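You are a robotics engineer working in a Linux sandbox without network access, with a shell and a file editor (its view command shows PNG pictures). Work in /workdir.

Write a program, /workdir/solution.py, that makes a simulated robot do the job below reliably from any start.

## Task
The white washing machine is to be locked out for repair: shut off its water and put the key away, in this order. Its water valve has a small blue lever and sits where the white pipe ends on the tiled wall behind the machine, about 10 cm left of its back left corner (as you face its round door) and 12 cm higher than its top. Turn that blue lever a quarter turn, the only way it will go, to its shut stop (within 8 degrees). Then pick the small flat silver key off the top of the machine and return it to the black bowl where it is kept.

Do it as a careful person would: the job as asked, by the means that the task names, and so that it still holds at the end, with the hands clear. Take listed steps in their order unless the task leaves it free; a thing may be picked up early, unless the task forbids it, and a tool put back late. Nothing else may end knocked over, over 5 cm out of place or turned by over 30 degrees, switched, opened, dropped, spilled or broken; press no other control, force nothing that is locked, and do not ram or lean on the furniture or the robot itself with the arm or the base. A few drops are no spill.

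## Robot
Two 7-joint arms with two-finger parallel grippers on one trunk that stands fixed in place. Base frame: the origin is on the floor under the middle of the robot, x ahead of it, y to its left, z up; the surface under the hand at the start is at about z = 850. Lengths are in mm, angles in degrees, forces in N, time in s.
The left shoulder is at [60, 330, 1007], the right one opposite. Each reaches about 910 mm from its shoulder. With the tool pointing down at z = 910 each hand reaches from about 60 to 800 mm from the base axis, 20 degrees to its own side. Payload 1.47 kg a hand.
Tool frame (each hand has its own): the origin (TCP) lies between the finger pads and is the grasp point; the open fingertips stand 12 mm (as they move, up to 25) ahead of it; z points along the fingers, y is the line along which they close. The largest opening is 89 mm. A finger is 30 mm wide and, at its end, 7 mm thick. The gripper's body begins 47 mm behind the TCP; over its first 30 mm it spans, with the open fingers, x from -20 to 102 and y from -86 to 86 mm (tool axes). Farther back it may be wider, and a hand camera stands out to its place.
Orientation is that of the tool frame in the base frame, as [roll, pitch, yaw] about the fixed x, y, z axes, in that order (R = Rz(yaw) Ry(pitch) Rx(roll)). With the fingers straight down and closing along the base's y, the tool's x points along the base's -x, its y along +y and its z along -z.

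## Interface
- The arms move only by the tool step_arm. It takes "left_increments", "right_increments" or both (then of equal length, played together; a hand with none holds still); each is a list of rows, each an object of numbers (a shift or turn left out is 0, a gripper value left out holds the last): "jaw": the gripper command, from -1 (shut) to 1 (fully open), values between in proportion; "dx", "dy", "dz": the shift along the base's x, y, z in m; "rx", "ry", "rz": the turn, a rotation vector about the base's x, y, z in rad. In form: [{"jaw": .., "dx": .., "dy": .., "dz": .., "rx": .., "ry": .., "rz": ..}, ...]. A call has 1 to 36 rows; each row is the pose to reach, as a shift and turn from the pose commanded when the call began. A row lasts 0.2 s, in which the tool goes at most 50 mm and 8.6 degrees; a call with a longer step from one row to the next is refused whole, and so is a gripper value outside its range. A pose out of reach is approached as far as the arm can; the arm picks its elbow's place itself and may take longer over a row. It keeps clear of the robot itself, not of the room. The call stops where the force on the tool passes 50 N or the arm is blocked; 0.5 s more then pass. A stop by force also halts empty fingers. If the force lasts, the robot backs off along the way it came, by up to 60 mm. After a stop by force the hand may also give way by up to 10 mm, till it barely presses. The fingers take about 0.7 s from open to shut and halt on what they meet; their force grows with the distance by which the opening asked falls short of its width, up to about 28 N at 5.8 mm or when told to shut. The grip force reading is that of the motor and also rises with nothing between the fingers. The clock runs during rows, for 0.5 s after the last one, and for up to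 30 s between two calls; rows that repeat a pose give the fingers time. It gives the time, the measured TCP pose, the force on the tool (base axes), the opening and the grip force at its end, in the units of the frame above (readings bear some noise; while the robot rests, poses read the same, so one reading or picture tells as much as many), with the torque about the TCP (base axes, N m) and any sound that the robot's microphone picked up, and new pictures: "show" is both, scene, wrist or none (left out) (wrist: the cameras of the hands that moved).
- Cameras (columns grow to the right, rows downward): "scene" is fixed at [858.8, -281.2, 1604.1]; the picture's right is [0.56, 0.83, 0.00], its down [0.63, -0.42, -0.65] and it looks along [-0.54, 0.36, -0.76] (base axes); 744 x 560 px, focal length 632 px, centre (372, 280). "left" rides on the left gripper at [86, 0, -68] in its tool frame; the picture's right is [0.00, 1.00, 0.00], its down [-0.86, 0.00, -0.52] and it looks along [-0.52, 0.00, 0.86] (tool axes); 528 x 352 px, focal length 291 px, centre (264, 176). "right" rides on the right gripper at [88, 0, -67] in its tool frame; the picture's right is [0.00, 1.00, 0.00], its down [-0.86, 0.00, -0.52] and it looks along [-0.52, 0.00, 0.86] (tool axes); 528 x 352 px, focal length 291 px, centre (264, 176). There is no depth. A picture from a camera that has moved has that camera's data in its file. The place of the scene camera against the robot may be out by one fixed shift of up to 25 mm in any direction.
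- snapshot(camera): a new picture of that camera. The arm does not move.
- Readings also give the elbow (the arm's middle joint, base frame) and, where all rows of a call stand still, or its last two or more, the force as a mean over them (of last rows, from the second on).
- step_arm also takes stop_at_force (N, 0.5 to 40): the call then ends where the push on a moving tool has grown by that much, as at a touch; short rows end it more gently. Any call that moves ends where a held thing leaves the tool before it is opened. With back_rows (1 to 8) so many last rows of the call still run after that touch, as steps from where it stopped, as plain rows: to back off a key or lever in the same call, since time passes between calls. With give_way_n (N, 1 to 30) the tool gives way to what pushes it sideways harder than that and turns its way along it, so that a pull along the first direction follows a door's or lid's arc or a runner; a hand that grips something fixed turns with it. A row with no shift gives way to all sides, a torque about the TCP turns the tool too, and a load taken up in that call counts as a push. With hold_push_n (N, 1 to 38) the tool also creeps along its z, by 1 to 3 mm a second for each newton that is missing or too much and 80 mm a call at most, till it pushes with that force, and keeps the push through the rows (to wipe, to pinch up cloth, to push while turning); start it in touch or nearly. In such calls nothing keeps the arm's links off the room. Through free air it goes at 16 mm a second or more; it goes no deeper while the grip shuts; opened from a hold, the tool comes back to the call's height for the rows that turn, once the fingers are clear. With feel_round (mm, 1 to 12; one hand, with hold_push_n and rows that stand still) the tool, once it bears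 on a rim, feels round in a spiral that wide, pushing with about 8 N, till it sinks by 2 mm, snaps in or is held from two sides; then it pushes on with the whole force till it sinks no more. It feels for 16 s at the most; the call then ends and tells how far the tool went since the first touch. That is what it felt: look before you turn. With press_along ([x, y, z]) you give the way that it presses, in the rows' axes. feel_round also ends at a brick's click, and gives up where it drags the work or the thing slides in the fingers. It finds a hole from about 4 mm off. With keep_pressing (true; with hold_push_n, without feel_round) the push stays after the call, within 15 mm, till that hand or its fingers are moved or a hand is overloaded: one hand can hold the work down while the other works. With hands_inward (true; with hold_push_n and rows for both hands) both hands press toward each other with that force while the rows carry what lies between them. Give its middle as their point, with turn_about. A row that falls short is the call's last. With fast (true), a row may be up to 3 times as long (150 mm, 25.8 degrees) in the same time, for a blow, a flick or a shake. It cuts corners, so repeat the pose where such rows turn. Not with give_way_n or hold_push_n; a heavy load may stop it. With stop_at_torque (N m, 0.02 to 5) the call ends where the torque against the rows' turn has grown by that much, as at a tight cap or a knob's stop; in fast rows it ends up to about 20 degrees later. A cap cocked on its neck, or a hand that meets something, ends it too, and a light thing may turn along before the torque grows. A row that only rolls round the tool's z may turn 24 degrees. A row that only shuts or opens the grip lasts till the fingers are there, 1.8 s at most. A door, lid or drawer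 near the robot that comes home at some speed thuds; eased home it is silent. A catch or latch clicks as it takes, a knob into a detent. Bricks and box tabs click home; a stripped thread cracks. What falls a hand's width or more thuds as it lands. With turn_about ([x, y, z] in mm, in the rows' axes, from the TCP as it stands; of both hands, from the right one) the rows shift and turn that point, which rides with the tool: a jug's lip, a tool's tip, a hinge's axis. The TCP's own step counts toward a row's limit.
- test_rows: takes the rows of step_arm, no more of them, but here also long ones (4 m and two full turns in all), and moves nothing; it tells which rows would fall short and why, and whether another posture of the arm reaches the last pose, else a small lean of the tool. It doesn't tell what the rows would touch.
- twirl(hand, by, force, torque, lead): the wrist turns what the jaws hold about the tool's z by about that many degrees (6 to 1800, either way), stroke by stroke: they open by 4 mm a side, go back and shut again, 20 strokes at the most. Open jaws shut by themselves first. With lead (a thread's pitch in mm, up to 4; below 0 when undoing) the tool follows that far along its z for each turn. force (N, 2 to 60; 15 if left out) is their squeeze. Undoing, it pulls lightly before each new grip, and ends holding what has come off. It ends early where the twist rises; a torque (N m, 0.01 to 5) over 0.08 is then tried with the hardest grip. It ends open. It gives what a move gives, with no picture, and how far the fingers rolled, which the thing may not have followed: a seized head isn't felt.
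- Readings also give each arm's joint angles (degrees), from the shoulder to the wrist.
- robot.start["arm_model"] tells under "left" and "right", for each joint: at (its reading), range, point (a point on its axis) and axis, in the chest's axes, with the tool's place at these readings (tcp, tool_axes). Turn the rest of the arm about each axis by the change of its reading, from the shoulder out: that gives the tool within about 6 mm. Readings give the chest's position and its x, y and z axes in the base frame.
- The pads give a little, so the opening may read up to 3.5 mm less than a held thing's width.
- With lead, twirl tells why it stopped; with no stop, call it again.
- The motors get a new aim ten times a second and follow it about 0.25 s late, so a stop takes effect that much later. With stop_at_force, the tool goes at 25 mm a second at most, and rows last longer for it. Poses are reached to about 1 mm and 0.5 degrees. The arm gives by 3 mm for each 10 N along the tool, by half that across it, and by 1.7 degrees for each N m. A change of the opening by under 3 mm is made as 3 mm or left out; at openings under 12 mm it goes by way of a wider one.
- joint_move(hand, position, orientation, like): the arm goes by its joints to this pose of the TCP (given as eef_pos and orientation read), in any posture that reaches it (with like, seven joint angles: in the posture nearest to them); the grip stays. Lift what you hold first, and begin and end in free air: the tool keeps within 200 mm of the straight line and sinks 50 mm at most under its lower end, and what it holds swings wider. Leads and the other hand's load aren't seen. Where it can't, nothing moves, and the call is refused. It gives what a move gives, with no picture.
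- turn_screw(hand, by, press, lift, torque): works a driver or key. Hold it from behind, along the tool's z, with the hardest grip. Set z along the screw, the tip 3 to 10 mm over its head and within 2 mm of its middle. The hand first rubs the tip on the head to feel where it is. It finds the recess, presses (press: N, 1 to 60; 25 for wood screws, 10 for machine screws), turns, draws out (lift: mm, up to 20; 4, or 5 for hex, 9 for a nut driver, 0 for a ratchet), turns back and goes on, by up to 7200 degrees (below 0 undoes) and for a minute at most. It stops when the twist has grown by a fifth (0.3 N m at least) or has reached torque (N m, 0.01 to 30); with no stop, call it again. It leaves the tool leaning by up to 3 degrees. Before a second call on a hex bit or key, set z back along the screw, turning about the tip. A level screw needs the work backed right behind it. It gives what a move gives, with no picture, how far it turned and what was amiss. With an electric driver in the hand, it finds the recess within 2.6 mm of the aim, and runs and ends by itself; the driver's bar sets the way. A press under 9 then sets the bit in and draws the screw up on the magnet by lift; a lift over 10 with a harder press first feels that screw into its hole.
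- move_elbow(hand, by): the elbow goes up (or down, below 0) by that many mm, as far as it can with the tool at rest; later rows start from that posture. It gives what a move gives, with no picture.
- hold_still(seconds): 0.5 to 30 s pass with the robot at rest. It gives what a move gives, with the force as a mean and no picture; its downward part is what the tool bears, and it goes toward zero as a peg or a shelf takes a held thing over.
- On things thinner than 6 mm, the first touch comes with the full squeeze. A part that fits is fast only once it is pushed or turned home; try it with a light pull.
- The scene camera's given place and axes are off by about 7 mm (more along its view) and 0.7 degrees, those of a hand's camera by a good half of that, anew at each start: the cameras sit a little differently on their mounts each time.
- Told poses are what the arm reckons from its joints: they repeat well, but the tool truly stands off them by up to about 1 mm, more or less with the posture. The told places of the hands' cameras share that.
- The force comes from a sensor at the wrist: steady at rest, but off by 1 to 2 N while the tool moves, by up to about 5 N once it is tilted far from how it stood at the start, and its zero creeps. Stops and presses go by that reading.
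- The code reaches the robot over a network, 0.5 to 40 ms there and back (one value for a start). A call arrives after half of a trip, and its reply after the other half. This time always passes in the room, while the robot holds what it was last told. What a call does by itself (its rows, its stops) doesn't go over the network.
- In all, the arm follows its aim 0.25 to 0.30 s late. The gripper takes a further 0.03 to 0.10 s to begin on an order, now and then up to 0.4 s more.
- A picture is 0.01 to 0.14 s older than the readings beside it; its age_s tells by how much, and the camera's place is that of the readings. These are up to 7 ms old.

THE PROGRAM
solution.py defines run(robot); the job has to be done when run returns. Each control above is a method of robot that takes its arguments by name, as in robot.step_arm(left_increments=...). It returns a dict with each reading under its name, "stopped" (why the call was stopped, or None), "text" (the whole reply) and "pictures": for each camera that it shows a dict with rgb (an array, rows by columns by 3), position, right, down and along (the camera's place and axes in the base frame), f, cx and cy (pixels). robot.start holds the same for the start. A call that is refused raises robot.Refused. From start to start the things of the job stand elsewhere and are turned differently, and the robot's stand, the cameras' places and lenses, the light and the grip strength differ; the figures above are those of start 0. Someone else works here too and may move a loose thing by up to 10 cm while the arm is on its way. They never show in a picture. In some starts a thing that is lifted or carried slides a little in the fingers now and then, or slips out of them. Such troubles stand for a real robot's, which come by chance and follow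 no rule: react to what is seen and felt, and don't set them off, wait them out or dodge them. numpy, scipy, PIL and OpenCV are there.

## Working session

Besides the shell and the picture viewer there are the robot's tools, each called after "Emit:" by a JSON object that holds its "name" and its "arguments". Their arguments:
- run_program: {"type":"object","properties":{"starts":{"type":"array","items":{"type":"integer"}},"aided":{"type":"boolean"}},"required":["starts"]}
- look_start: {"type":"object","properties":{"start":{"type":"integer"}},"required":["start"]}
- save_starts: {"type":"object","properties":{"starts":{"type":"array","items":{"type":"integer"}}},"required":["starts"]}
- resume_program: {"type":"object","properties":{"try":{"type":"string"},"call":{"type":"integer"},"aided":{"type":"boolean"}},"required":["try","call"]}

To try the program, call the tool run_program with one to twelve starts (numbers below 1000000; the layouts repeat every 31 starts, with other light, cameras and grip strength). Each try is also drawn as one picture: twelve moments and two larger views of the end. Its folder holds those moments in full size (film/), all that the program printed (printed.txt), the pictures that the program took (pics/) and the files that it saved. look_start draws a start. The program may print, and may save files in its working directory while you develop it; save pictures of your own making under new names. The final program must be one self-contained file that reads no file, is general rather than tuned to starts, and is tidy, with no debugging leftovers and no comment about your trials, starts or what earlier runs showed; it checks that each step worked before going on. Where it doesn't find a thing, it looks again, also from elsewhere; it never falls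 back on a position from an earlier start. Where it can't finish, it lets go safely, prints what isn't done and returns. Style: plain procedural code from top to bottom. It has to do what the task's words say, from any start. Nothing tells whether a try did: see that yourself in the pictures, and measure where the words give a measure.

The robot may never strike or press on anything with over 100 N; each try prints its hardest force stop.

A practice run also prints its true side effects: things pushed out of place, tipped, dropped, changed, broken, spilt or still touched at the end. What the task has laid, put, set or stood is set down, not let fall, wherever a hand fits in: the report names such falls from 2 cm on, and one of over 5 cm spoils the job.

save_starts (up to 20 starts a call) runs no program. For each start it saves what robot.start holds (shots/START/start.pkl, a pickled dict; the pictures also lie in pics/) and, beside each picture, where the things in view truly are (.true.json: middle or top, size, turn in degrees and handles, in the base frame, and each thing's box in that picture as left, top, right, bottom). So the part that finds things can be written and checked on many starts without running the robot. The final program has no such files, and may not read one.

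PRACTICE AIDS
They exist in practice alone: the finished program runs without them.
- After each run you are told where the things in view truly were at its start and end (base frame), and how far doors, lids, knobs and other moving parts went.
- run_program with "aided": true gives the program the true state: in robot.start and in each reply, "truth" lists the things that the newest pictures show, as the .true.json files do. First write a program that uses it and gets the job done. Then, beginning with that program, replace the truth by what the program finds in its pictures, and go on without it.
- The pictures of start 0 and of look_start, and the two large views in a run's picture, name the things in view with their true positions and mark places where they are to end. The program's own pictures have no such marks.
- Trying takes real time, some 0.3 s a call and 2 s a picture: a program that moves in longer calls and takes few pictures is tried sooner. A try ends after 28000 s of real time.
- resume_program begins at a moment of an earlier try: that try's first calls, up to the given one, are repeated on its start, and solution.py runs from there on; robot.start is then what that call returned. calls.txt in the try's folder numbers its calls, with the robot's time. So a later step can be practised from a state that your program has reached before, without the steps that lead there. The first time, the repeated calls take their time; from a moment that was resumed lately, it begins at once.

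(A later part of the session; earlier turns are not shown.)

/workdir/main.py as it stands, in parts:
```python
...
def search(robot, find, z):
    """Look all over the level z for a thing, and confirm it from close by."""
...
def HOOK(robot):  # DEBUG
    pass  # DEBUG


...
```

```bash
cd /workdir && python - <<'E'
import glob,re
R=[]
for f in sorted(glob.glob('runs/0[23]*/printed.txt')):
    L=open(f).read().splitlines()
    for i,l in enumerate(L):
        m=re.match(r'pinch.* (\S+) -> (\S+)$',l)
        if m:
            nxt=L[i+1] if i+1<len(L) else ''
            R.append((float(m.group(2)),m.group(1),'slip' in nxt,f.split('/')[1]))
print(len(R))
for r in sorted(R):
    if r[2]: print(r)
import numpy as np
v=np.array([r[0] for r in R]); s=np.array([r[2] for r in R])
for a,b in((0,1.2),(1.2,1.8),(1.8,2.4),(2.4,3),(3,4),(4,5),(5,40)):
    m=(v>=a)&(v<b); print(a,b,m.sum(),s[m].sum())
E
grep -l "slipped" runs/*/printed.txt
```

```text
146
(1.7, '2.1', True, '031_start87')
(1.7, '2.4', True, '037_start25')
(2.4, '2.8', True, '033_start98')
(4.9, '-0.1', True, '020_start26')
(4.9, '0.1', True, '024_start12')
0 1.2 9 0
1.2 1.8 16 2
1.8 2.4 23 0
2.4 3 41 1
3 4 36 0
4 5 14 2
5 40 7 0
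runs/018_start26/printed.txt
runs/018_start28/printed.txt
runs/020_start26/printed.txt
runs/024_start12/printed.txt
runs/031_start87/printed.txt
runs/033_start98/printed.txt
runs/037_start25/printed.txt
```

```bash
cd /workdir && cat > strip.py <<'E'
import re,ast,builtins
s=open('main.py').read()
t=''.join(l for l in s.splitlines(True) if '# DEBUG' not in l); t=re.sub(r'\n{4,}','\n\n\n',t)
open('solution.py','w').write(t); open('final.py','w').write(t)
tree=ast.parse(t)
loads={n.id for n in ast.walk(tree) if isinstance(n,ast.Name) and isinstance(n.ctx,ast.Load)}
stores={n.id for n in ast.walk(tree) if isinstance(n,ast.Name) and isinstance(n.ctx,ast.Store)}
defs={n.name for n in ast.walk(tree) if isinstance(n,(ast.FunctionDef,ast.ClassDef))}
args={n.arg for n in ast.walk(tree) if isinstance(n,ast.arg)}
imps={(a.asname or a.name) for n in ast.walk(tree) if isinstance(n,(ast.Import,ast.ImportFrom)) for a in n.names}
exc={n.name for n in ast.walk(tree) if isinstance(n,ast.ExceptHandler)}
print('unused',(stores|defs|imps)-loads); print('undefined',loads-stores-defs-args-imps-exc-set(dir(builtins)))
for f in ast.walk(tree):
    if isinstance(f,ast.FunctionDef):
        l={n.id for n in ast.walk(f) if isinstance(n,ast.Name) and isinstance(n.ctx,ast.Load)}
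        st={n.id for n in ast.walk(f) if isinstance(n,ast.Name) and isinstance(n.ctx,ast.Store)}|{a.arg for a in f.args.args}
        if st-l-{'_'}: print(f.name,'unused locals',st-l-{'_'})
print('long',[i+1 for i,l in enumerate(t.splitlines()) if len(l)>120], len(t.splitlines()))
print([l for l in t.splitlines() if re.search(r'DEBUG|LOG|HOOK|\bopen\(|truth',l)])
E
python strip.py
```

```text
unused {'run', '_'}
undefined set()
long [] 804
[]
```

Emit:
{"name": "run_program", "arguments": {"starts": [408,420,424,443,453,471,497,514,547,583,600,631]}}

```text
start 408: the program ran to its end; ended at 81 s after 54 calls; force stops 0; side effects: none; picture: runs/038_start408/film.png
truly, at the start (base frame, mm): washer water lever middle [542.0, 300.0, 970.0], turned to 90.0 degrees (shut 0.0, open 90.0); door key middle [404.0, -58.0, 851.0], turned -15.0 degrees; black bowl middle [612.0, 46.0, 878.0], turned -45.0 degrees; washing machine soap drawer middle [363.0, -145.0, 770.0], slid to 0.0 (shut 0.0, open 200.0); round wooden board middle [624.0, -279.0, 858.0], turned -15.0 degrees
truly, at the end (base frame, mm): washer water lever middle [498.0, 300.0, 970.0], turned to 0.0 degrees (shut 0.0, open 90.0); door key middle [607.0, 48.0, 858.0], turned -16.0 degrees; black bowl middle [612.0, 46.0, 878.0], turned -45.0 degrees; washing machine soap drawer middle [363.0, -145.0, 770.0], slid to 0.0 (shut 0.0, open 200.0); round wooden board middle [624.0, -279.0, 858.0], turned -15.0 degrees
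truly, parts that move: washer water lever turns from 0 (shut) to 90 (open) degrees: 90 at the start, -0 to 90 on the way, 0 at the end; washing machine soap drawer slides from 0 (shut) to 200 (open) mm: 0 at the start, 0 to 0 on the way, 0 at the end
The water is shut off: the lever has turned by 90 degrees.
The key lies in the bowl.

start 420: the program ran to its end; ended at 113 s after 79 calls; force stops 0; side effects: none; picture: runs/038_start420/film.png
truly, at the start (base frame, mm): washer water lever middle [542.0, 229.0, 970.0], turned to 90.0 degrees (shut 0.0, open 90.0); door key middle [442.0, -70.0, 851.0], turned -86.0 degrees; black bowl middle [612.0, -25.0, 878.0], turned -45.0 degrees; washing machine soap drawer middle [363.0, -216.0, 770.0], slid to 0.0 (shut 0.0, open 200.0)
truly, at the end (base frame, mm): washer water lever middle [498.0, 229.0, 970.0], turned to -0.0 degrees (shut 0.0, open 90.0); door key middle [611.0, -18.0, 858.0], turned -85.0 degrees; black bowl middle [612.0, -24.0, 878.0], turned -45.0 degrees; washing machine soap drawer middle [363.0, -216.0, 770.0], slid to 0.0 (shut 0.0, open 200.0); washing machine program dial middle [426.0, -408.0, 776.0], turned to 0.0 degrees (shut 0.0, open 315.0); round wooden board middle [625.0, -350.0, 858.0], turned -15.0 degrees
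truly, parts that move: washer water lever turns from 0 (shut) to 90 (open) degrees: 90 at the start, -0 to 90 on the way, -0 at the end; washing machine soap drawer slides from 0 (shut) to 200 (open) mm: 0 at the start, 0 to 0 on the way, 0 at the end; washing machine program dial turns from 0 (shut) to 315 (open) degrees: 0 at the start, 0 to 0 on the way, 0 at the end
The water is shut off: the lever has turned by 90 degrees.
The key lies in the bowl.

start 424: the program ran to its end; ended at 126 s after 77 calls; force stops 0; side effects: none; picture: runs/038_start424/film.png
truly, at the start (base frame, mm): washer water lever middle [542.0, 229.0, 970.0], turned to 90.0 degrees (shut 0.0, open 90.0); door key middle [303.0, -250.0, 851.0], turned 150.0 degrees; black bowl middle [612.0, -25.0, 878.0], turned -45.0 degrees; washing machine soap drawer middle [363.0, -216.0, 770.0], slid to 0.0 (shut 0.0, open 200.0)
truly, at the end (base frame, mm): washer water lever middle [498.0, 229.0, 970.0], turned to -0.0 degrees (shut 0.0, open 90.0); door key middle [617.0, -27.0, 858.0], turned 150.0 degrees; black bowl middle [612.0, -25.0, 878.0], turned -45.0 degrees; washing machine soap drawer middle [363.0, -216.0, 770.0], slid to 0.0 (shut 0.0, open 200.0); round wooden board middle [624.0, -350.0, 858.0], turned -15.0 degrees
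truly, parts that move: washer water lever turns from 0 (shut) to 90 (open) degrees: 90 at the start, -0 to 90 on the way, -0 at the end; washing machine soap drawer slides from 0 (shut) to 200 (open) mm: 0 at the start, 0 to 0 on the way, 0 at the end; washing machine program dial turns from 0 (shut) to 315 (open) degrees: 0 at the start, 0 to 0 on the way, 0 at the end
The water is shut off: the lever has turned by 90 degrees.
The key lies in the bowl.

start 443: the program ran to its end; ended at 92 s after 60 calls; force stops 0; side effects: none; picture: runs/038_start443/film.png
truly, at the start (base frame, mm): washer water lever middle [542.0, 229.0, 970.0], turned to 90.0 degrees (shut 0.0, open 90.0); door key middle [307.0, -235.0, 851.0], turned -119.0 degrees; black bowl middle [612.0, -25.0, 878.0], turned -45.0 degrees
truly, at the end (base frame, mm): washer water lever middle [498.0, 229.0, 970.0], turned to 0.0 degrees (shut 0.0, open 90.0); door key middle [613.0, -19.0, 858.0], turned -118.0 degrees; black bowl middle [612.0, -25.0, 878.0], turned -45.0 degrees; washing machine program dial middle [426.0, -408.0, 776.0], turned to 0.0 degrees (shut 0.0, open 315.0); round wooden board middle [625.0, -350.0, 858.0], turned -15.0 degrees
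truly, parts that move: washer water lever turns from 0 (shut) to 90 (open) degrees: 90 at the start, -0 to 90 on the way, 0 at the end; washing machine soap drawer slides from 0 (shut) to 200 (open) mm: 0 at the start, 0 to 0 on the way, 0 at the end; washing machine program dial turns from 0 (shut) to 315 (open) degrees: 0 at the start, 0 to 0 on the way, 0 at the end
The water is shut off: the lever has turned by 90 degrees.
The key lies in the bowl.

start 453: the program ran to its end; ended at 96 s after 65 calls; force stops 0; side effects: none; picture: runs/038_start453/film.png
truly, at the start (base frame, mm): washer water lever middle [542.0, 229.0, 970.0], turned to 90.0 degrees (shut 0.0, open 90.0); door key middle [535.0, 75.0, 851.0], turned -128.0 degrees; black bowl middle [612.0, -25.0, 878.0], turned -45.0 degrees
truly, at the end (base frame, mm): washer water lever middle [498.0, 229.0, 970.0], turned to -0.0 degrees (shut 0.0, open 90.0); door key middle [614.0, -18.0, 858.0], turned -128.0 degrees; black bowl middle [612.0, -25.0, 878.0], turned -45.0 degrees; washing machine program dial middle [426.0, -408.0, 776.0], turned to 0.0 degrees (shut 0.0, open 315.0); round wooden board middle [625.0, -350.0, 858.0], turned -15.0 degrees
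truly, parts that move: washer water lever turns from 0 (shut) to 90 (open) degrees: 90 at the start, -0 to 90 on the way, -0 at the end; washing machine soap drawer slides from 0 (shut) to 200 (open) mm: 0 at the start, 0 to 0 on the way, 0 at the end; washing machine program dial turns from 0 (shut) to 315 (open) degrees: 0 at the start, 0 to 0 on the way, 0 at the end
The water is shut off: the lever has turned by 89 degrees.
The key lies in the bowl.

start 471: the program ran to its end; ended at 109 s after 75 calls; force stops 0; side effects: none; picture: runs/038_start471/film.png
truly, at the start (base frame, mm): washer water lever middle [506.0, 194.0, 970.0], turned to 90.0 degrees (shut 0.0, open 90.0); door key middle [346.0, -195.0, 851.0], turned 79.0 degrees; black bowl middle [539.0, 27.0, 878.0], turned -48.0 degrees
truly, at the end (base frame, mm): washer water lever middle [462.0, 194.0, 970.0], turned to -0.0 degrees (shut 0.0, open 90.0); door key middle [538.0, 19.0, 858.0], turned 78.0 degrees; black bowl middle [539.0, 27.0, 878.0], turned -48.0 degrees; washing machine soap drawer middle [328.0, -251.0, 770.0], slid to 0.0 (shut 0.0, open 200.0); round wooden board middle [589.0, -385.0, 858.0], turned -15.0 degrees
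truly, parts that move: washer water lever turns from 0 (shut) to 90 (open) degrees: 90 at the start, -0 to 90 on the way, -0 at the end; washing machine soap drawer slides from 0 (shut) to 200 (open) mm: 0 at the start, 0 to 0 on the way, 0 at the end; washing machine program dial turns from 0 (shut) to 315 (open) degrees: 0 at the start, 0 to 0 on the way, 0 at the end
The water is shut off: the lever has turned by 90 degrees.
The key lies in the bowl.

start 497: the program ran to its end; ended at 83 s after 56 calls; force stops 0; side effects: none; picture: runs/038_start497/film.png
truly, at the start (base frame, mm): washer water lever middle [542.0, 229.0, 970.0], turned to 90.0 degrees (shut 0.0, open 90.0); door key middle [281.0, -206.0, 851.0], turned -7.0 degrees; black bowl middle [612.0, -25.0, 878.0], turned -45.0 degrees; washing machine soap drawer middle [363.0, -216.0, 770.0], slid to 0.0 (shut 0.0, open 200.0)
truly, at the end (base frame, mm): washer water lever middle [498.0, 229.0, 970.0], turned to -0.0 degrees (shut 0.0, open 90.0); door key middle [607.0, -25.0, 858.0], turned -6.0 degrees; black bowl middle [612.0, -25.0, 878.0], turned -45.0 degrees; washing machine soap drawer middle [363.0, -216.0, 770.0], slid to 0.0 (shut 0.0, open 200.0); washing machine program dial middle [426.0, -408.0, 776.0], turned to 0.0 degrees (shut 0.0, open 315.0); round wooden board middle [625.0, -350.0, 858.0], turned -15.0 degrees
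truly, parts that move: washer water lever turns from 0 (shut) to 90 (open) degrees: 90 at the start, -0 to 90 on the way, -0 at the end; washing machine soap drawer slides from 0 (shut) to 200 (open) mm: 0 at the start, 0 to 0 on the way, 0 at the end; washing machine program dial turns from 0 (shut) to 315 (open) degrees: 0 at the start, 0 to 0 on the way, 0 at the end
The water is shut off: the lever has turned by 91 degrees.
The key lies in the bowl.

start 514: the program ran to its end; ended at 149 s after 107 calls; force stops 0; side effects: none; picture: runs/038_start514/film.png
truly, at the start (base frame, mm): washer water lever middle [506.0, 194.0, 970.0], turned to 90.0 degrees (shut 0.0, open 90.0); door key middle [320.0, -285.0, 851.0], turned 67.0 degrees; black bowl middle [449.0, -68.0, 878.0], turned 36.0 degrees
truly, at the end (base frame, mm): washer water lever middle [462.0, 194.0, 970.0], turned to -0.0 degrees (shut 0.0, open 90.0); door key middle [450.0, -75.0, 858.0], turned 69.0 degrees; black bowl middle [449.0, -68.0, 878.0], turned 36.0 degrees; round wooden board middle [589.0, -385.0, 858.0], turned -15.0 degrees
truly, parts that move: washer water lever turns from 0 (shut) to 90 (open) degrees: 90 at the start, -0 to 90 on the way, -0 at the end; washing machine soap drawer slides from 0 (shut) to 200 (open) mm: 0 at the start, 0 to 0 on the way, 0 at the end; washing machine program dial turns from 0 (shut) to 315 (open) degrees: 0 at the start, 0 to 0 on the way, 0 at the end
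The water is shut off: the lever has turned by 89 degrees.
The key lies in the bowl.

start 547: the program ran to its end; ended at 81 s after 55 calls; force stops 0; side effects: none; picture: runs/038_start547/film.png
truly, at the start (base frame, mm): washer water lever middle [542.0, 229.0, 970.0], turned to 90.0 degrees (shut 0.0, open 90.0); door key middle [330.0, -264.0, 851.0], turned -123.0 degrees; black bowl middle [420.0, -89.0, 878.0], turned 42.0 degrees; washing machine soap drawer middle [363.0, -216.0, 770.0], slid to 0.0 (shut 0.0, open 200.0)
truly, at the end (base frame, mm): washer water lever middle [498.0, 229.0, 970.0], turned to 0.0 degrees (shut 0.0, open 90.0); door key middle [425.0, -85.0, 858.0], turned -123.0 degrees; black bowl middle [420.0, -89.0, 878.0], turned 42.0 degrees; washing machine soap drawer middle [363.0, -216.0, 770.0], slid to 0.0 (shut 0.0, open 200.0); washing machine program dial middle [426.0, -408.0, 776.0], turned to 0.0 degrees (shut 0.0, open 315.0); round wooden board middle [625.0, -350.0, 858.0], turned -15.0 degrees
truly, parts that move: washer water lever turns from 0 (shut) to 90 (open) degrees: 90 at the start, -0 to 90 on the way, 0 at the end; washing machine soap drawer slides from 0 (shut) to 200 (open) mm: 0 at the start, 0 to 0 on the way, 0 at the end; washing machine program dial turns from 0 (shut) to 315 (open) degrees: 0 at the start, 0 to 0 on the way, 0 at the end
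The water is shut off: the lever has turned by 90 degrees.
The key lies in the bowl.

start 583: the program ran to its end; ended at 130 s after 88 calls; force stops 0; side effects: none; picture: runs/038_start583/film.png
truly, at the start (base frame, mm): washer water lever middle [542.0, 229.0, 970.0], turned to 90.0 degrees (shut 0.0, open 90.0); door key middle [325.0, -204.0, 851.0], turned 96.0 degrees; black bowl middle [612.0, -25.0, 878.0], turned -45.0 degrees; washing machine soap drawer middle [363.0, -216.0, 770.0], slid to 0.0 (shut 0.0, open 200.0)
truly, at the end (base frame, mm): washer water lever middle [498.0, 229.0, 970.0], turned to -0.0 degrees (shut 0.0, open 90.0); door key middle [612.0, -28.0, 858.0], turned 96.0 degrees; black bowl middle [612.0, -25.0, 878.0], turned -45.0 degrees; washing machine soap drawer middle [363.0, -216.0, 770.0], slid to 0.0 (shut 0.0, open 200.0); washing machine program dial middle [426.0, -408.0, 776.0], turned to 0.0 degrees (shut 0.0, open 315.0); round wooden board middle [624.0, -350.0, 858.0], turned -15.0 degrees
truly, parts that move: washer water lever turns from 0 (shut) to 90 (open) degrees: 90 at the start, -0 to 90 on the way, -0 at the end; washing machine soap drawer slides from 0 (shut) to 200 (open) mm: 0 at the start, 0 to 0 on the way, 0 at the end; washing machine program dial turns from 0 (shut) to 315 (open) degrees: 0 at the start, 0 to 0 on the way, 0 at the end
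The water is shut off: the lever has turned by 90 degrees.
The key lies in the bowl.

start 600: the program ran to its end; ended at 196 s after 141 calls; force stops 0; side effects: none; picture: runs/038_start600/film.png
truly, at the start (base frame, mm): washer water lever middle [542.0, 229.0, 970.0], turned to 90.0 degrees (shut 0.0, open 90.0); door key middle [527.0, 78.0, 851.0], turned -6.0 degrees; black bowl middle [612.0, -25.0, 878.0], turned -45.0 degrees
truly, at the end (base frame, mm): washer water lever middle [498.0, 229.0, 970.0], turned to 0.0 degrees (shut 0.0, open 90.0); door key middle [607.0, -26.0, 858.0], turned -4.0 degrees; black bowl middle [612.0, -25.0, 878.0], turned -45.0 degrees; washing machine soap drawer middle [363.0, -216.0, 770.0], slid to 0.0 (shut 0.0, open 200.0); washing machine program dial middle [426.0, -408.0, 776.0], turned to 0.0 degrees (shut 0.0, open 315.0)
truly, parts that move: washer water lever turns from 0 (shut) to 90 (open) degrees: 90 at the start, -0 to 90 on the way, 0 at the end; washing machine soap drawer slides from 0 (shut) to 200 (open) mm: 0 at the start, 0 to 0 on the way, 0 at the end; washing machine program dial turns from 0 (shut) to 315 (open) degrees: 0 at the start, 0 to 0 on the way, 0 at the end
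The water is shut off: the lever has turned by 88 degrees.
The key lies in the bowl.

start 631: the program ran to its end; ended at 90 s after 60 calls; force stops 0; side effects: none; picture: runs/038_start631/film.png
truly, at the start (base frame, mm): washer water lever middle [542.0, 229.0, 970.0], turned to 90.0 degrees (shut 0.0, open 90.0); door key middle [527.0, 78.0, 851.0], turned -6.0 degrees; black bowl middle [612.0, -25.0, 878.0], turned -45.0 degrees
truly, at the end (base frame, mm): washer water lever middle [498.0, 229.0, 970.0], turned to -0.0 degrees (shut 0.0, open 90.0); door key middle [608.0, -25.0, 858.0], turned -7.0 degrees; black bowl middle [612.0, -24.0, 878.0], turned -45.0 degrees; washing machine soap drawer middle [363.0, -216.0, 770.0], slid to 0.0 (shut 0.0, open 200.0); round wooden board middle [624.0, -350.0, 858.0], turned -15.0 degrees
truly, parts that move: washer water lever turns from 0 (shut) to 90 (open) degrees: 90 at the start, -0 to 90 on the way, -0 at the end; washing machine program dial turns from 0 (shut) to 315 (open) degrees: 0 at the start, 0 to 0 on the way, 0 at the end; washing machine soap drawer slides from 0 (shut) to 200 (open) mm: 0 at the start, 0 to 0 on the way, 0 at the end
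The water is shut off: the lever has turned by 89 degrees.
The key lies in the bowl.
```

```bash
cd /workdir && cmp solution.py final.py && echo same && grep -c "" solution.py && grep -n "DEBUG\|LOG\|HOOK\|truth" solution.py; cat runs/038_start*/printed.txt | sort | uniq -c; ls runs | tail -3
```

```text
same
804
     12 The key lies in the bowl.
      1 The water is shut off: the lever has turned by 88 degrees.
      3 The water is shut off: the lever has turned by 89 degrees.
      7 The water is shut off: the lever has turned by 90 degrees.
      1 The water is shut off: the lever has turned by 91 degrees.
038_start583
038_start600
038_start631
```

View /workdir/runs/038_start600/film.png

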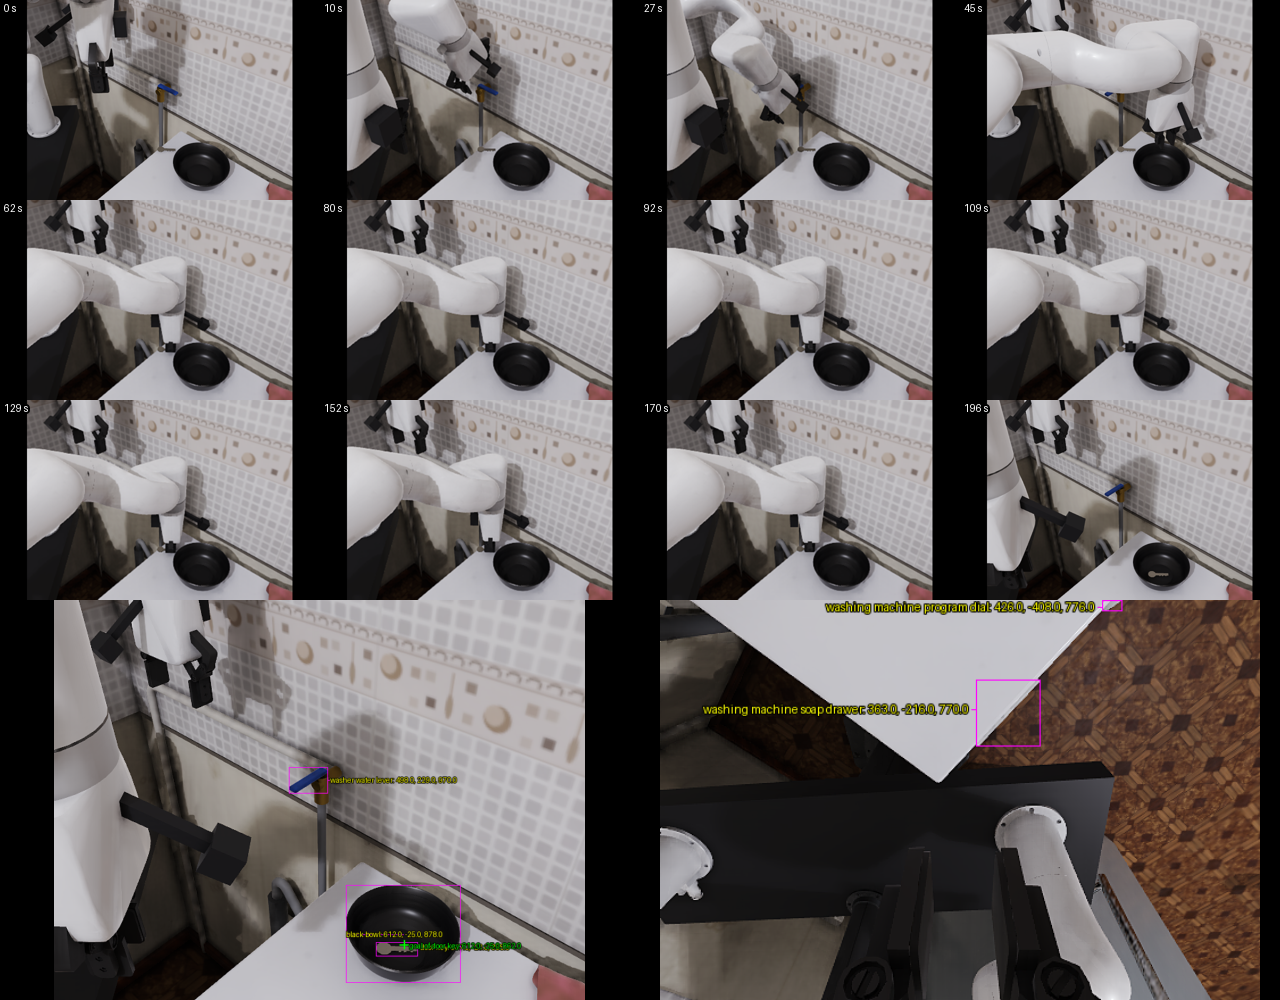

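View /workdir/runs/038_start424/film.png

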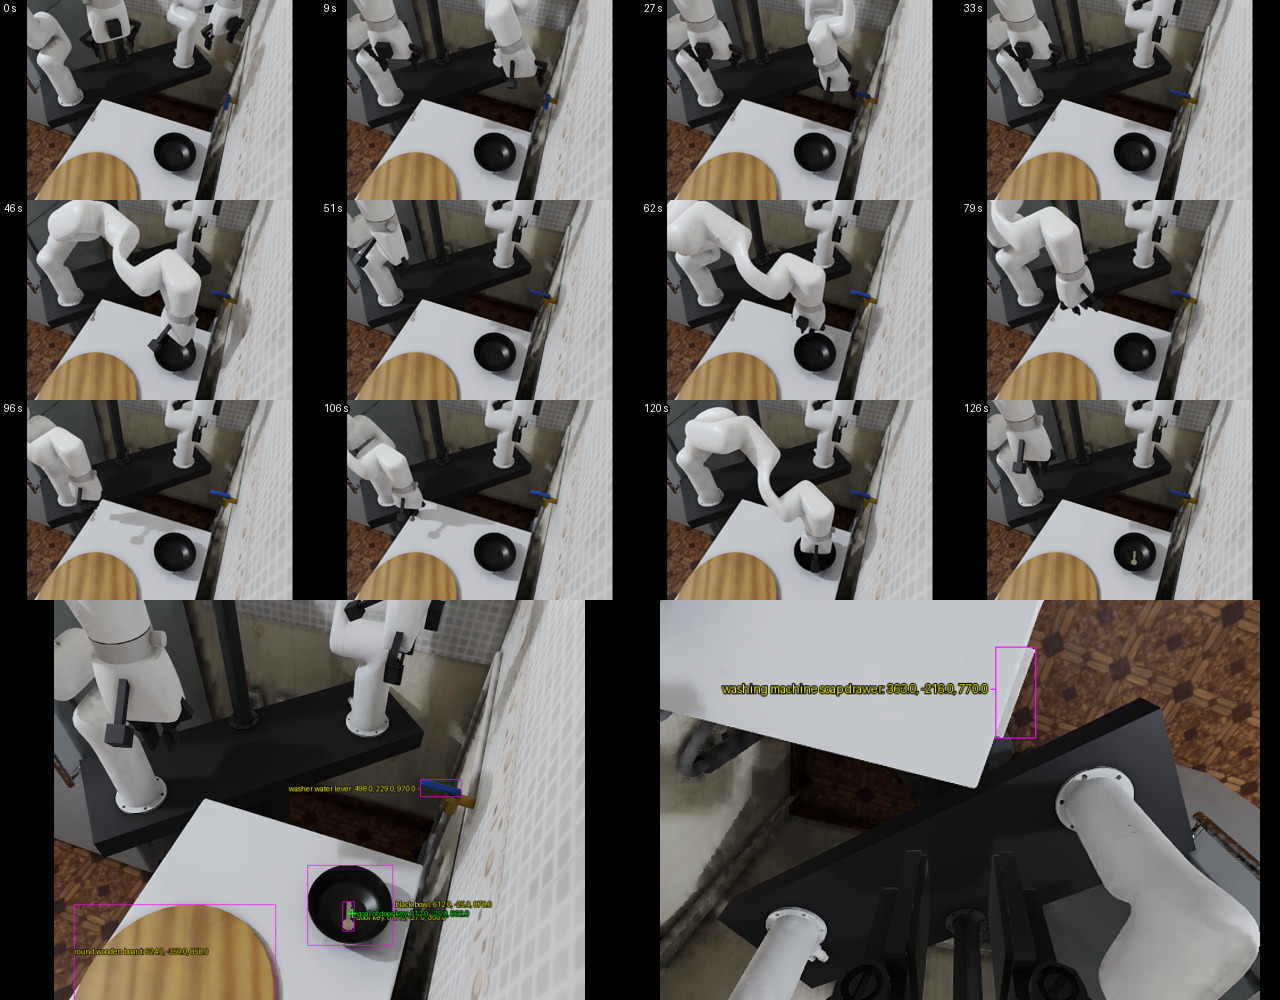

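```bash
cd /workdir && sed -n 28,141p runs/038_start600/calls.txt | cut -c1-170 | awk 'NR<14 || NR>55' | head -80; echo; sed -n 24,62p runs/038_start424/calls.txt | cut -c1-130; ls runs/038_start424/pics | grep png | tr '\n' ' '
```

```text
28 44.7 s snapshot
29 44.8 s snapshot
30 46.6 s step_arm
31 46.6 s snapshot
32 49.2 s step_arm
33 49.2 s snapshot
34 50.1 s step_arm
35 53.5 s step_arm
36 54.2 s step_arm
37 56.5 s step_arm
38 57.5 s step_arm
39 58.6 s step_arm
40 59.8 s step_arm
83 120.6 s step_arm
84 122.5 s step_arm
85 124.1 s step_arm
86 125.1 s step_arm
87 126.8 s step_arm
88 128.4 s step_arm
89 129.4 s step_arm
90 131.1 s step_arm
91 132.7 s step_arm
92 133.7 s step_arm
93 135.4 s step_arm
94 137.0 s step_arm
95 137.9 s step_arm
96 139.1 s step_arm
97 140.7 s step_arm
98 141.7 s step_arm
99 143.3 s step_arm
100 144.4 s step_arm
101 145.6 s step_arm
102 146.7 s step_arm
103 148.0 s step_arm
104 148.1 s snapshot
105 148.9 s step_arm
106 152.3 s step_arm
107 153.0 s step_arm
108 155.2 s step_arm
109 156.2 s step_arm
110 157.2 s step_arm
111 158.3 s step_arm
112 159.3 s step_arm
113 161.0 s step_arm
114 162.6 s step_arm
115 163.6 s step_arm
116 165.5 s step_arm
117 167.1 s step_arm
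118 168.1 s step_arm
119 169.8 s step_arm
120 171.3 s step_arm
121 172.3 s step_arm
122 173.4 s step_arm
123 175.0 s step_arm
124 176.0 s step_arm
125 177.5 s step_arm
126 178.9 s step_arm
127 179.8 s step_arm
128 180.8 s step_arm
129 182.1 s step_arm
130 183.8 s step_arm
131 185.8 s step_arm
132 185.8 s snapshot
133 187.2 s step_arm
134 189.5 s step_arm
135 190.7 s step_arm
136 191.8 s step_arm
137 192.8 s step_arm
138 192.8 s snapshot
139 193.6 s step_arm
140 193.6 s snapshot
141 196.4 s step_arm

24 41.9 s step_arm
25 42.9 s move_elbow
26 42.9 s snapshot
27 46.3 s step_arm
28 47.6 s move_elbow
29 47.7 s snapshot
30 47.7 s snapshot
31 50.7 s step_arm
32 50.8 s snapshot
33 53.5 s step_arm
34 53.6 s snapshot
35 61.6 s step_arm
36 63.3 s step_arm
37 64.5 s move_elbow
38 64.5 s snapshot
39 72.5 s step_arm
40 73.6 s move_elbow
41 73.6 s snapshot
42 76.0 s step_arm
43 76.1 s snapshot
44 79.0 s step_arm
45 79.1 s snapshot
46 83.4 s step_arm
47 83.5 s snapshot
48 90.0 s step_arm
49 90.0 s snapshot
50 92.4 s step_arm
51 92.4 s snapshot
52 94.0 s step_arm
53 94.0 s snapshot
54 95.8 s step_arm
55 95.8 s snapshot
56 96.7 s step_arm
57 100.2 s step_arm
58 101.0 s step_arm
59 103.2 s step_arm
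60 104.2 s step_arm
61 105.3 s step_arm
62 106.5 s step_arm
000_left.png 000_right.png 000_scene.png 004_scene.png 006_left.png 008_left.png 011_left.png 020_left.png 023_scene.png 025_right.png 028_right.png 031_right.png 035_right.png 036_scene.png 038_scene.png 040_right.png 045_right.png 049_right.png 051_right.png 054_right.png 056_right.png 059_right.png 061_right.png 063_right.png 066_right.png 082_right.png 089_right.png 091_right.png 
```

Emit:
{"name": "run_program", "arguments": {"starts": [1240,1273,1305,1337,1371,1403,1436,1469,1501,1533]}}

```text
start 1240: the program ran to its end; ended at 133 s after 96 calls; force stops 0; side effects: none; picture: runs/039_start1240/film.png
truly, at the start (base frame, mm): washer water lever middle [542.0, 229.0, 970.0], turned to 90.0 degrees (shut 0.0, open 90.0); door key middle [356.0, -141.0, 851.0], turned -95.0 degrees; black bowl middle [612.0, -25.0, 878.0], turned -45.0 degrees
truly, at the end (base frame, mm): washer water lever middle [498.0, 229.0, 970.0], turned to -0.0 degrees (shut 0.0, open 90.0); door key middle [612.0, -17.0, 858.0], turned -96.0 degrees; black bowl middle [612.0, -25.0, 878.0], turned -45.0 degrees; washing machine soap drawer middle [363.0, -216.0, 770.0], slid to 0.0 (shut 0.0, open 200.0); washing machine program dial middle [426.0, -408.0, 776.0], turned to 0.0 degrees (shut 0.0, open 315.0); round wooden board middle [624.0, -350.0, 858.0], turned -15.0 degrees
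truly, parts that move: washer water lever turns from 0 (shut) to 90 (open) degrees: 90 at the start, -0 to 90 on the way, -0 at the end; washing machine soap drawer slides from 0 (shut) to 200 (open) mm: 0 at the start, 0 to 0 on the way, 0 at the end; washing machine program dial turns from 0 (shut) to 315 (open) degrees: 0 at the start, 0 to 0 on the way, 0 at the end
The water is shut off: the lever has turned by 90 degrees.
The key lies in the bowl.

start 1273: the program ran to its end; ended at 93 s after 65 calls; force stops 0; side effects: none; picture: runs/039_start1273/film.png
truly, at the start (base frame, mm): washer water lever middle [542.0, 229.0, 970.0], turned to 90.0 degrees (shut 0.0, open 90.0); door key middle [395.0, -89.0, 851.0], turned -50.0 degrees; black bowl middle [612.0, -25.0, 878.0], turned -45.0 degrees
truly, at the end (base frame, mm): washer water lever middle [498.0, 229.0, 970.0], turned to -0.0 degrees (shut 0.0, open 90.0); door key middle [607.0, -20.0, 858.0], turned -50.0 degrees; black bowl middle [612.0, -24.0, 878.0], turned -45.0 degrees; washing machine soap drawer middle [363.0, -216.0, 770.0], slid to 0.0 (shut 0.0, open 200.0)
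truly, parts that move: washer water lever turns from 0 (shut) to 90 (open) degrees: 90 at the start, -0 to 90 on the way, -0 at the end; washing machine program dial turns from 0 (shut) to 315 (open) degrees: 0 at the start, 0 to 0 on the way, 0 at the end; washing machine soap drawer slides from 0 (shut) to 200 (open) mm: 0 at the start, 0 to 0 on the way, 0 at the end
The water is shut off: the lever has turned by 89 degrees.
The key lies in the bowl.

start 1305: the program ran to its end; ended at 98 s after 71 calls; force stops 0; side effects: none; picture: runs/039_start1305/film.png
truly, at the start (base frame, mm): washer water lever middle [542.0, 229.0, 970.0], turned to 90.0 degrees (shut 0.0, open 90.0); door key middle [334.0, -185.0, 851.0], turned -81.0 degrees; black bowl middle [563.0, 55.0, 878.0], turned 128.0 degrees; washing machine soap drawer middle [363.0, -216.0, 770.0], slid to 0.0 (shut 0.0, open 200.0); round wooden board middle [625.0, -350.0, 858.0], turned -15.0 degrees
truly, at the end (base frame, mm): washer water lever middle [498.0, 229.0, 970.0], turned to 0.0 degrees (shut 0.0, open 90.0); door key middle [562.0, 59.0, 858.0], turned -80.0 degrees; black bowl middle [563.0, 55.0, 878.0], turned 128.0 degrees; washing machine soap drawer middle [363.0, -216.0, 770.0], slid to 0.0 (shut 0.0, open 200.0); washing machine program dial middle [426.0, -408.0, 776.0], turned to 0.0 degrees (shut 0.0, open 315.0); round wooden board middle [625.0, -350.0, 858.0], turned -15.0 degrees
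truly, parts that move: washer water lever turns from 0 (shut) to 90 (open) degrees: 90 at the start, -0 to 90 on the way, 0 at the end; washing machine soap drawer slides from 0 (shut) to 200 (open) mm: 0 at the start, 0 to 0 on the way, 0 at the end; washing machine program dial turns from 0 (shut) to 315 (open) degrees: 0 at the start, 0 to 0 on the way, 0 at the end
The water is shut off: the lever has turned by 89 degrees.
The key lies in the bowl.

start 1337: the program ran to its end; ended at 83 s after 60 calls; force stops 0; side effects: none; picture: runs/039_start1337/film.png
truly, at the start (base frame, mm): washer water lever middle [542.0, 229.0, 970.0], turned to 90.0 degrees (shut 0.0, open 90.0); door key middle [486.0, -71.0, 851.0], turned -50.0 degrees; black bowl middle [612.0, -25.0, 878.0], turned -45.0 degrees; washing machine soap drawer middle [363.0, -216.0, 770.0], slid to 0.0 (shut 0.0, open 200.0)
truly, at the end (base frame, mm): washer water lever middle [498.0, 229.0, 970.0], turned to 0.0 degrees (shut 0.0, open 90.0); door key middle [608.0, -22.0, 858.0], turned -50.0 degrees; black bowl middle [612.0, -25.0, 878.0], turned -45.0 degrees; washing machine soap drawer middle [363.0, -216.0, 770.0], slid to 0.0 (shut 0.0, open 200.0); round wooden board middle [624.0, -350.0, 858.0], turned -15.0 degrees
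truly, parts that move: washer water lever turns from 0 (shut) to 90 (open) degrees: 90 at the start, -0 to 90 on the way, 0 at the end; washing machine soap drawer slides from 0 (shut) to 200 (open) mm: 0 at the start, 0 to 0 on the way, 0 at the end; washing machine program dial turns from 0 (shut) to 315 (open) degrees: 0 at the start, 0 to 0 on the way, 0 at the end
The water is shut off: the lever has turned by 89 degrees.
The key lies in the bowl.

start 1371: the program ran to its end; ended at 229 s after 166 calls; force stops 0; side effects: none; picture: runs/039_start1371/film.png
truly, at the start (base frame, mm): washer water lever middle [542.0, 229.0, 970.0], turned to 90.0 degrees (shut 0.0, open 90.0); door key middle [348.0, -173.0, 851.0], turned -148.0 degrees; black bowl middle [612.0, -25.0, 878.0], turned -45.0 degrees
truly, at the end (base frame, mm): washer water lever middle [498.0, 229.0, 970.0], turned to -0.0 degrees (shut 0.0, open 90.0); door key middle [616.0, -21.0, 858.0], turned -141.0 degrees; black bowl middle [612.0, -24.0, 878.0], turned -45.0 degrees; washing machine program dial middle [426.0, -408.0, 776.0], turned to 0.0 degrees (shut 0.0, open 315.0); round wooden board middle [625.0, -350.0, 858.0], turned -15.0 degrees
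truly, parts that move: washer water lever turns from 0 (shut) to 90 (open) degrees: 90 at the start, -0 to 90 on the way, -0 at the end; washing machine soap drawer slides from 0 (shut) to 200 (open) mm: 0 at the start, 0 to 0 on the way, 0 at the end; washing machine program dial turns from 0 (shut) to 315 (open) degrees: 0 at the start, 0 to 0 on the way, 0 at the end
The water is shut off: the lever has turned by 90 degrees.
The key slipped on the way.
The key slipped on the way.
The key lies in the bowl.

start 1403: the program ran to its end; ended at 89 s after 60 calls; force stops 0; side effects: none; picture: runs/039_start1403/film.png
truly, at the start (base frame, mm): washer water lever middle [542.0, 229.0, 970.0], turned to 90.0 degrees (shut 0.0, open 90.0); door key middle [404.0, -174.0, 851.0], turned 107.0 degrees; black bowl middle [612.0, -25.0, 878.0], turned -45.0 degrees
truly, at the end (base frame, mm): washer water lever middle [498.0, 229.0, 970.0], turned to 0.0 degrees (shut 0.0, open 90.0); door key middle [614.0, -29.0, 858.0], turned 108.0 degrees; black bowl middle [612.0, -25.0, 878.0], turned -45.0 degrees; washing machine soap drawer middle [363.0, -216.0, 770.0], slid to 0.0 (shut 0.0, open 200.0); washing machine program dial middle [426.0, -408.0, 776.0], turned to 0.0 degrees (shut 0.0, open 315.0); round wooden board middle [625.0, -350.0, 858.0], turned -15.0 degrees
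truly, parts that move: washer water lever turns from 0 (shut) to 90 (open) degrees: 90 at the start, -0 to 90 on the way, 0 at the end; washing machine soap drawer slides from 0 (shut) to 200 (open) mm: 0 at the start, 0 to 0 on the way, 0 at the end; washing machine program dial turns from 0 (shut) to 315 (open) degrees: 0 at the start, 0 to 0 on the way, 0 at the end
The water is shut off: the lever has turned by 89 degrees.
The key lies in the bowl.

start 1436: the program ran to its end; ended at 144 s after 103 calls; force stops 0; side effects: none; picture: runs/039_start1436/film.png
truly, at the start (base frame, mm): washer water lever middle [506.0, 194.0, 970.0], turned to 90.0 degrees (shut 0.0, open 90.0); door key middle [402.0, -75.0, 851.0], turned 105.0 degrees; black bowl middle [532.0, 23.0, 878.0], turned 137.0 degrees
truly, at the end (base frame, mm): washer water lever middle [462.0, 194.0, 970.0], turned to 0.0 degrees (shut 0.0, open 90.0); door key middle [534.0, 13.0, 858.0], turned 106.0 degrees; black bowl middle [532.0, 23.0, 878.0], turned 137.0 degrees; round wooden board middle [589.0, -385.0, 858.0], turned -15.0 degrees; washing machine program dial middle [391.0, -443.0, 776.0], turned to 0.0 degrees (shut 0.0, open 315.0)
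truly, parts that move: washer water lever turns from 0 (shut) to 90 (open) degrees: 90 at the start, -0 to 90 on the way, 0 at the end; washing machine program dial turns from 0 (shut) to 315 (open) degrees: 0 at the start, 0 to 0 on the way, 0 at the end
The water is shut off: the lever has turned by 91 degrees.
The key lies in the bowl.

start 1469: the program ran to its end; ended at 93 s after 61 calls; force stops 0; side effects: none; picture: runs/039_start1469/film.png
truly, at the start (base frame, mm): washer water lever middle [542.0, 229.0, 970.0], turned to 90.0 degrees (shut 0.0, open 90.0); door key middle [375.0, -146.0, 851.0], turned -74.0 degrees; black bowl middle [612.0, -25.0, 878.0], turned -45.0 degrees; washing machine soap drawer middle [363.0, -216.0, 770.0], slid to 0.0 (shut 0.0, open 200.0); round wooden board middle [624.0, -350.0, 858.0], turned -15.0 degrees
truly, at the end (base frame, mm): washer water lever middle [498.0, 229.0, 970.0], turned to -0.0 degrees (shut 0.0, open 90.0); door key middle [611.0, -18.0, 858.0], turned -73.0 degrees; black bowl middle [612.0, -25.0, 878.0], turned -45.0 degrees; washing machine soap drawer middle [363.0, -216.0, 770.0], slid to 0.0 (shut 0.0, open 200.0); washing machine program dial middle [426.0, -408.0, 776.0], turned to 0.0 degrees (shut 0.0, open 315.0); round wooden board middle [624.0, -350.0, 858.0], turned -15.0 degrees
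truly, parts that move: washer water lever turns from 0 (shut) to 90 (open) degrees: 90 at the start, -0 to 90 on the way, -0 at the end; washing machine soap drawer slides from 0 (shut) to 200 (open) mm: 0 at the start, 0 to 0 on the way, 0 at the end; washing machine program dial turns from 0 (shut) to 315 (open) degrees: 0 at the start, 0 to 0 on the way, 0 at the end
The water is shut off: the lever has turned by 89 degrees.
The key lies in the bowl.

start 1501: the program ran to its end; ended at 100 s after 70 calls; force stops 0; side effects: none; picture: runs/039_start1501/film.png
truly, at the start (base frame, mm): washer water lever middle [542.0, 229.0, 970.0], turned to 90.0 degrees (shut 0.0, open 90.0); door key middle [464.0, -86.0, 851.0], turned 135.0 degrees; black bowl middle [612.0, -25.0, 878.0], turned -45.0 degrees; round wooden board middle [625.0, -350.0, 858.0], turned -15.0 degrees
truly, at the end (base frame, mm): washer water lever middle [498.0, 229.0, 970.0], turned to -0.0 degrees (shut 0.0, open 90.0); door key middle [616.0, -30.0, 858.0], turned 136.0 degrees; black bowl middle [612.0, -24.0, 878.0], turned -45.0 degrees; washing machine soap drawer middle [363.0, -216.0, 770.0], slid to 0.0 (shut 0.0, open 200.0)
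truly, parts that move: washer water lever turns from 0 (shut) to 90 (open) degrees: 90 at the start, -0 to 90 on the way, -0 at the end; washing machine program dial turns from 0 (shut) to 315 (open) degrees: 0 at the start, 0 to 0 on the way, 0 at the end; washing machine soap drawer slides from 0 (shut) to 200 (open) mm: 0 at the start, 0 to 0 on the way, 0 at the end
The water is shut off: the lever has turned by 90 degrees.
The key lies in the bowl.

start 1533: the program ran to its end; ended at 84 s after 57 calls; force stops 0; side effects: none; picture: runs/039_start1533/film.png
truly, at the start (base frame, mm): washer water lever middle [542.0, 229.0, 970.0], turned to 90.0 degrees (shut 0.0, open 90.0); door key middle [413.0, -131.0, 851.0], turned -20.0 degrees; black bowl middle [518.0, 8.0, 878.0], turned 129.0 degrees
truly, at the end (base frame, mm): washer water lever middle [498.0, 229.0, 970.0], turned to 0.0 degrees (shut 0.0, open 90.0); door key middle [513.0, 9.0, 858.0], turned -19.0 degrees; black bowl middle [518.0, 9.0, 878.0], turned 129.0 degrees; washing machine soap drawer middle [363.0, -216.0, 770.0], slid to 0.0 (shut 0.0, open 200.0)
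truly, parts that move: washer water lever turns from 0 (shut) to 90 (open) degrees: 90 at the start, -0 to 90 on the way, 0 at the end; washing machine program dial turns from 0 (shut) to 315 (open) degrees: 0 at the start, 0 to 0 on the way, 0 at the end; washing machine soap drawer slides from 0 (shut) to 200 (open) mm: 0 at the start, 0 to 0 on the way, 0 at the end
The water is shut off: the lever has turned by 90 degrees.
The key lies in the bowl.
```

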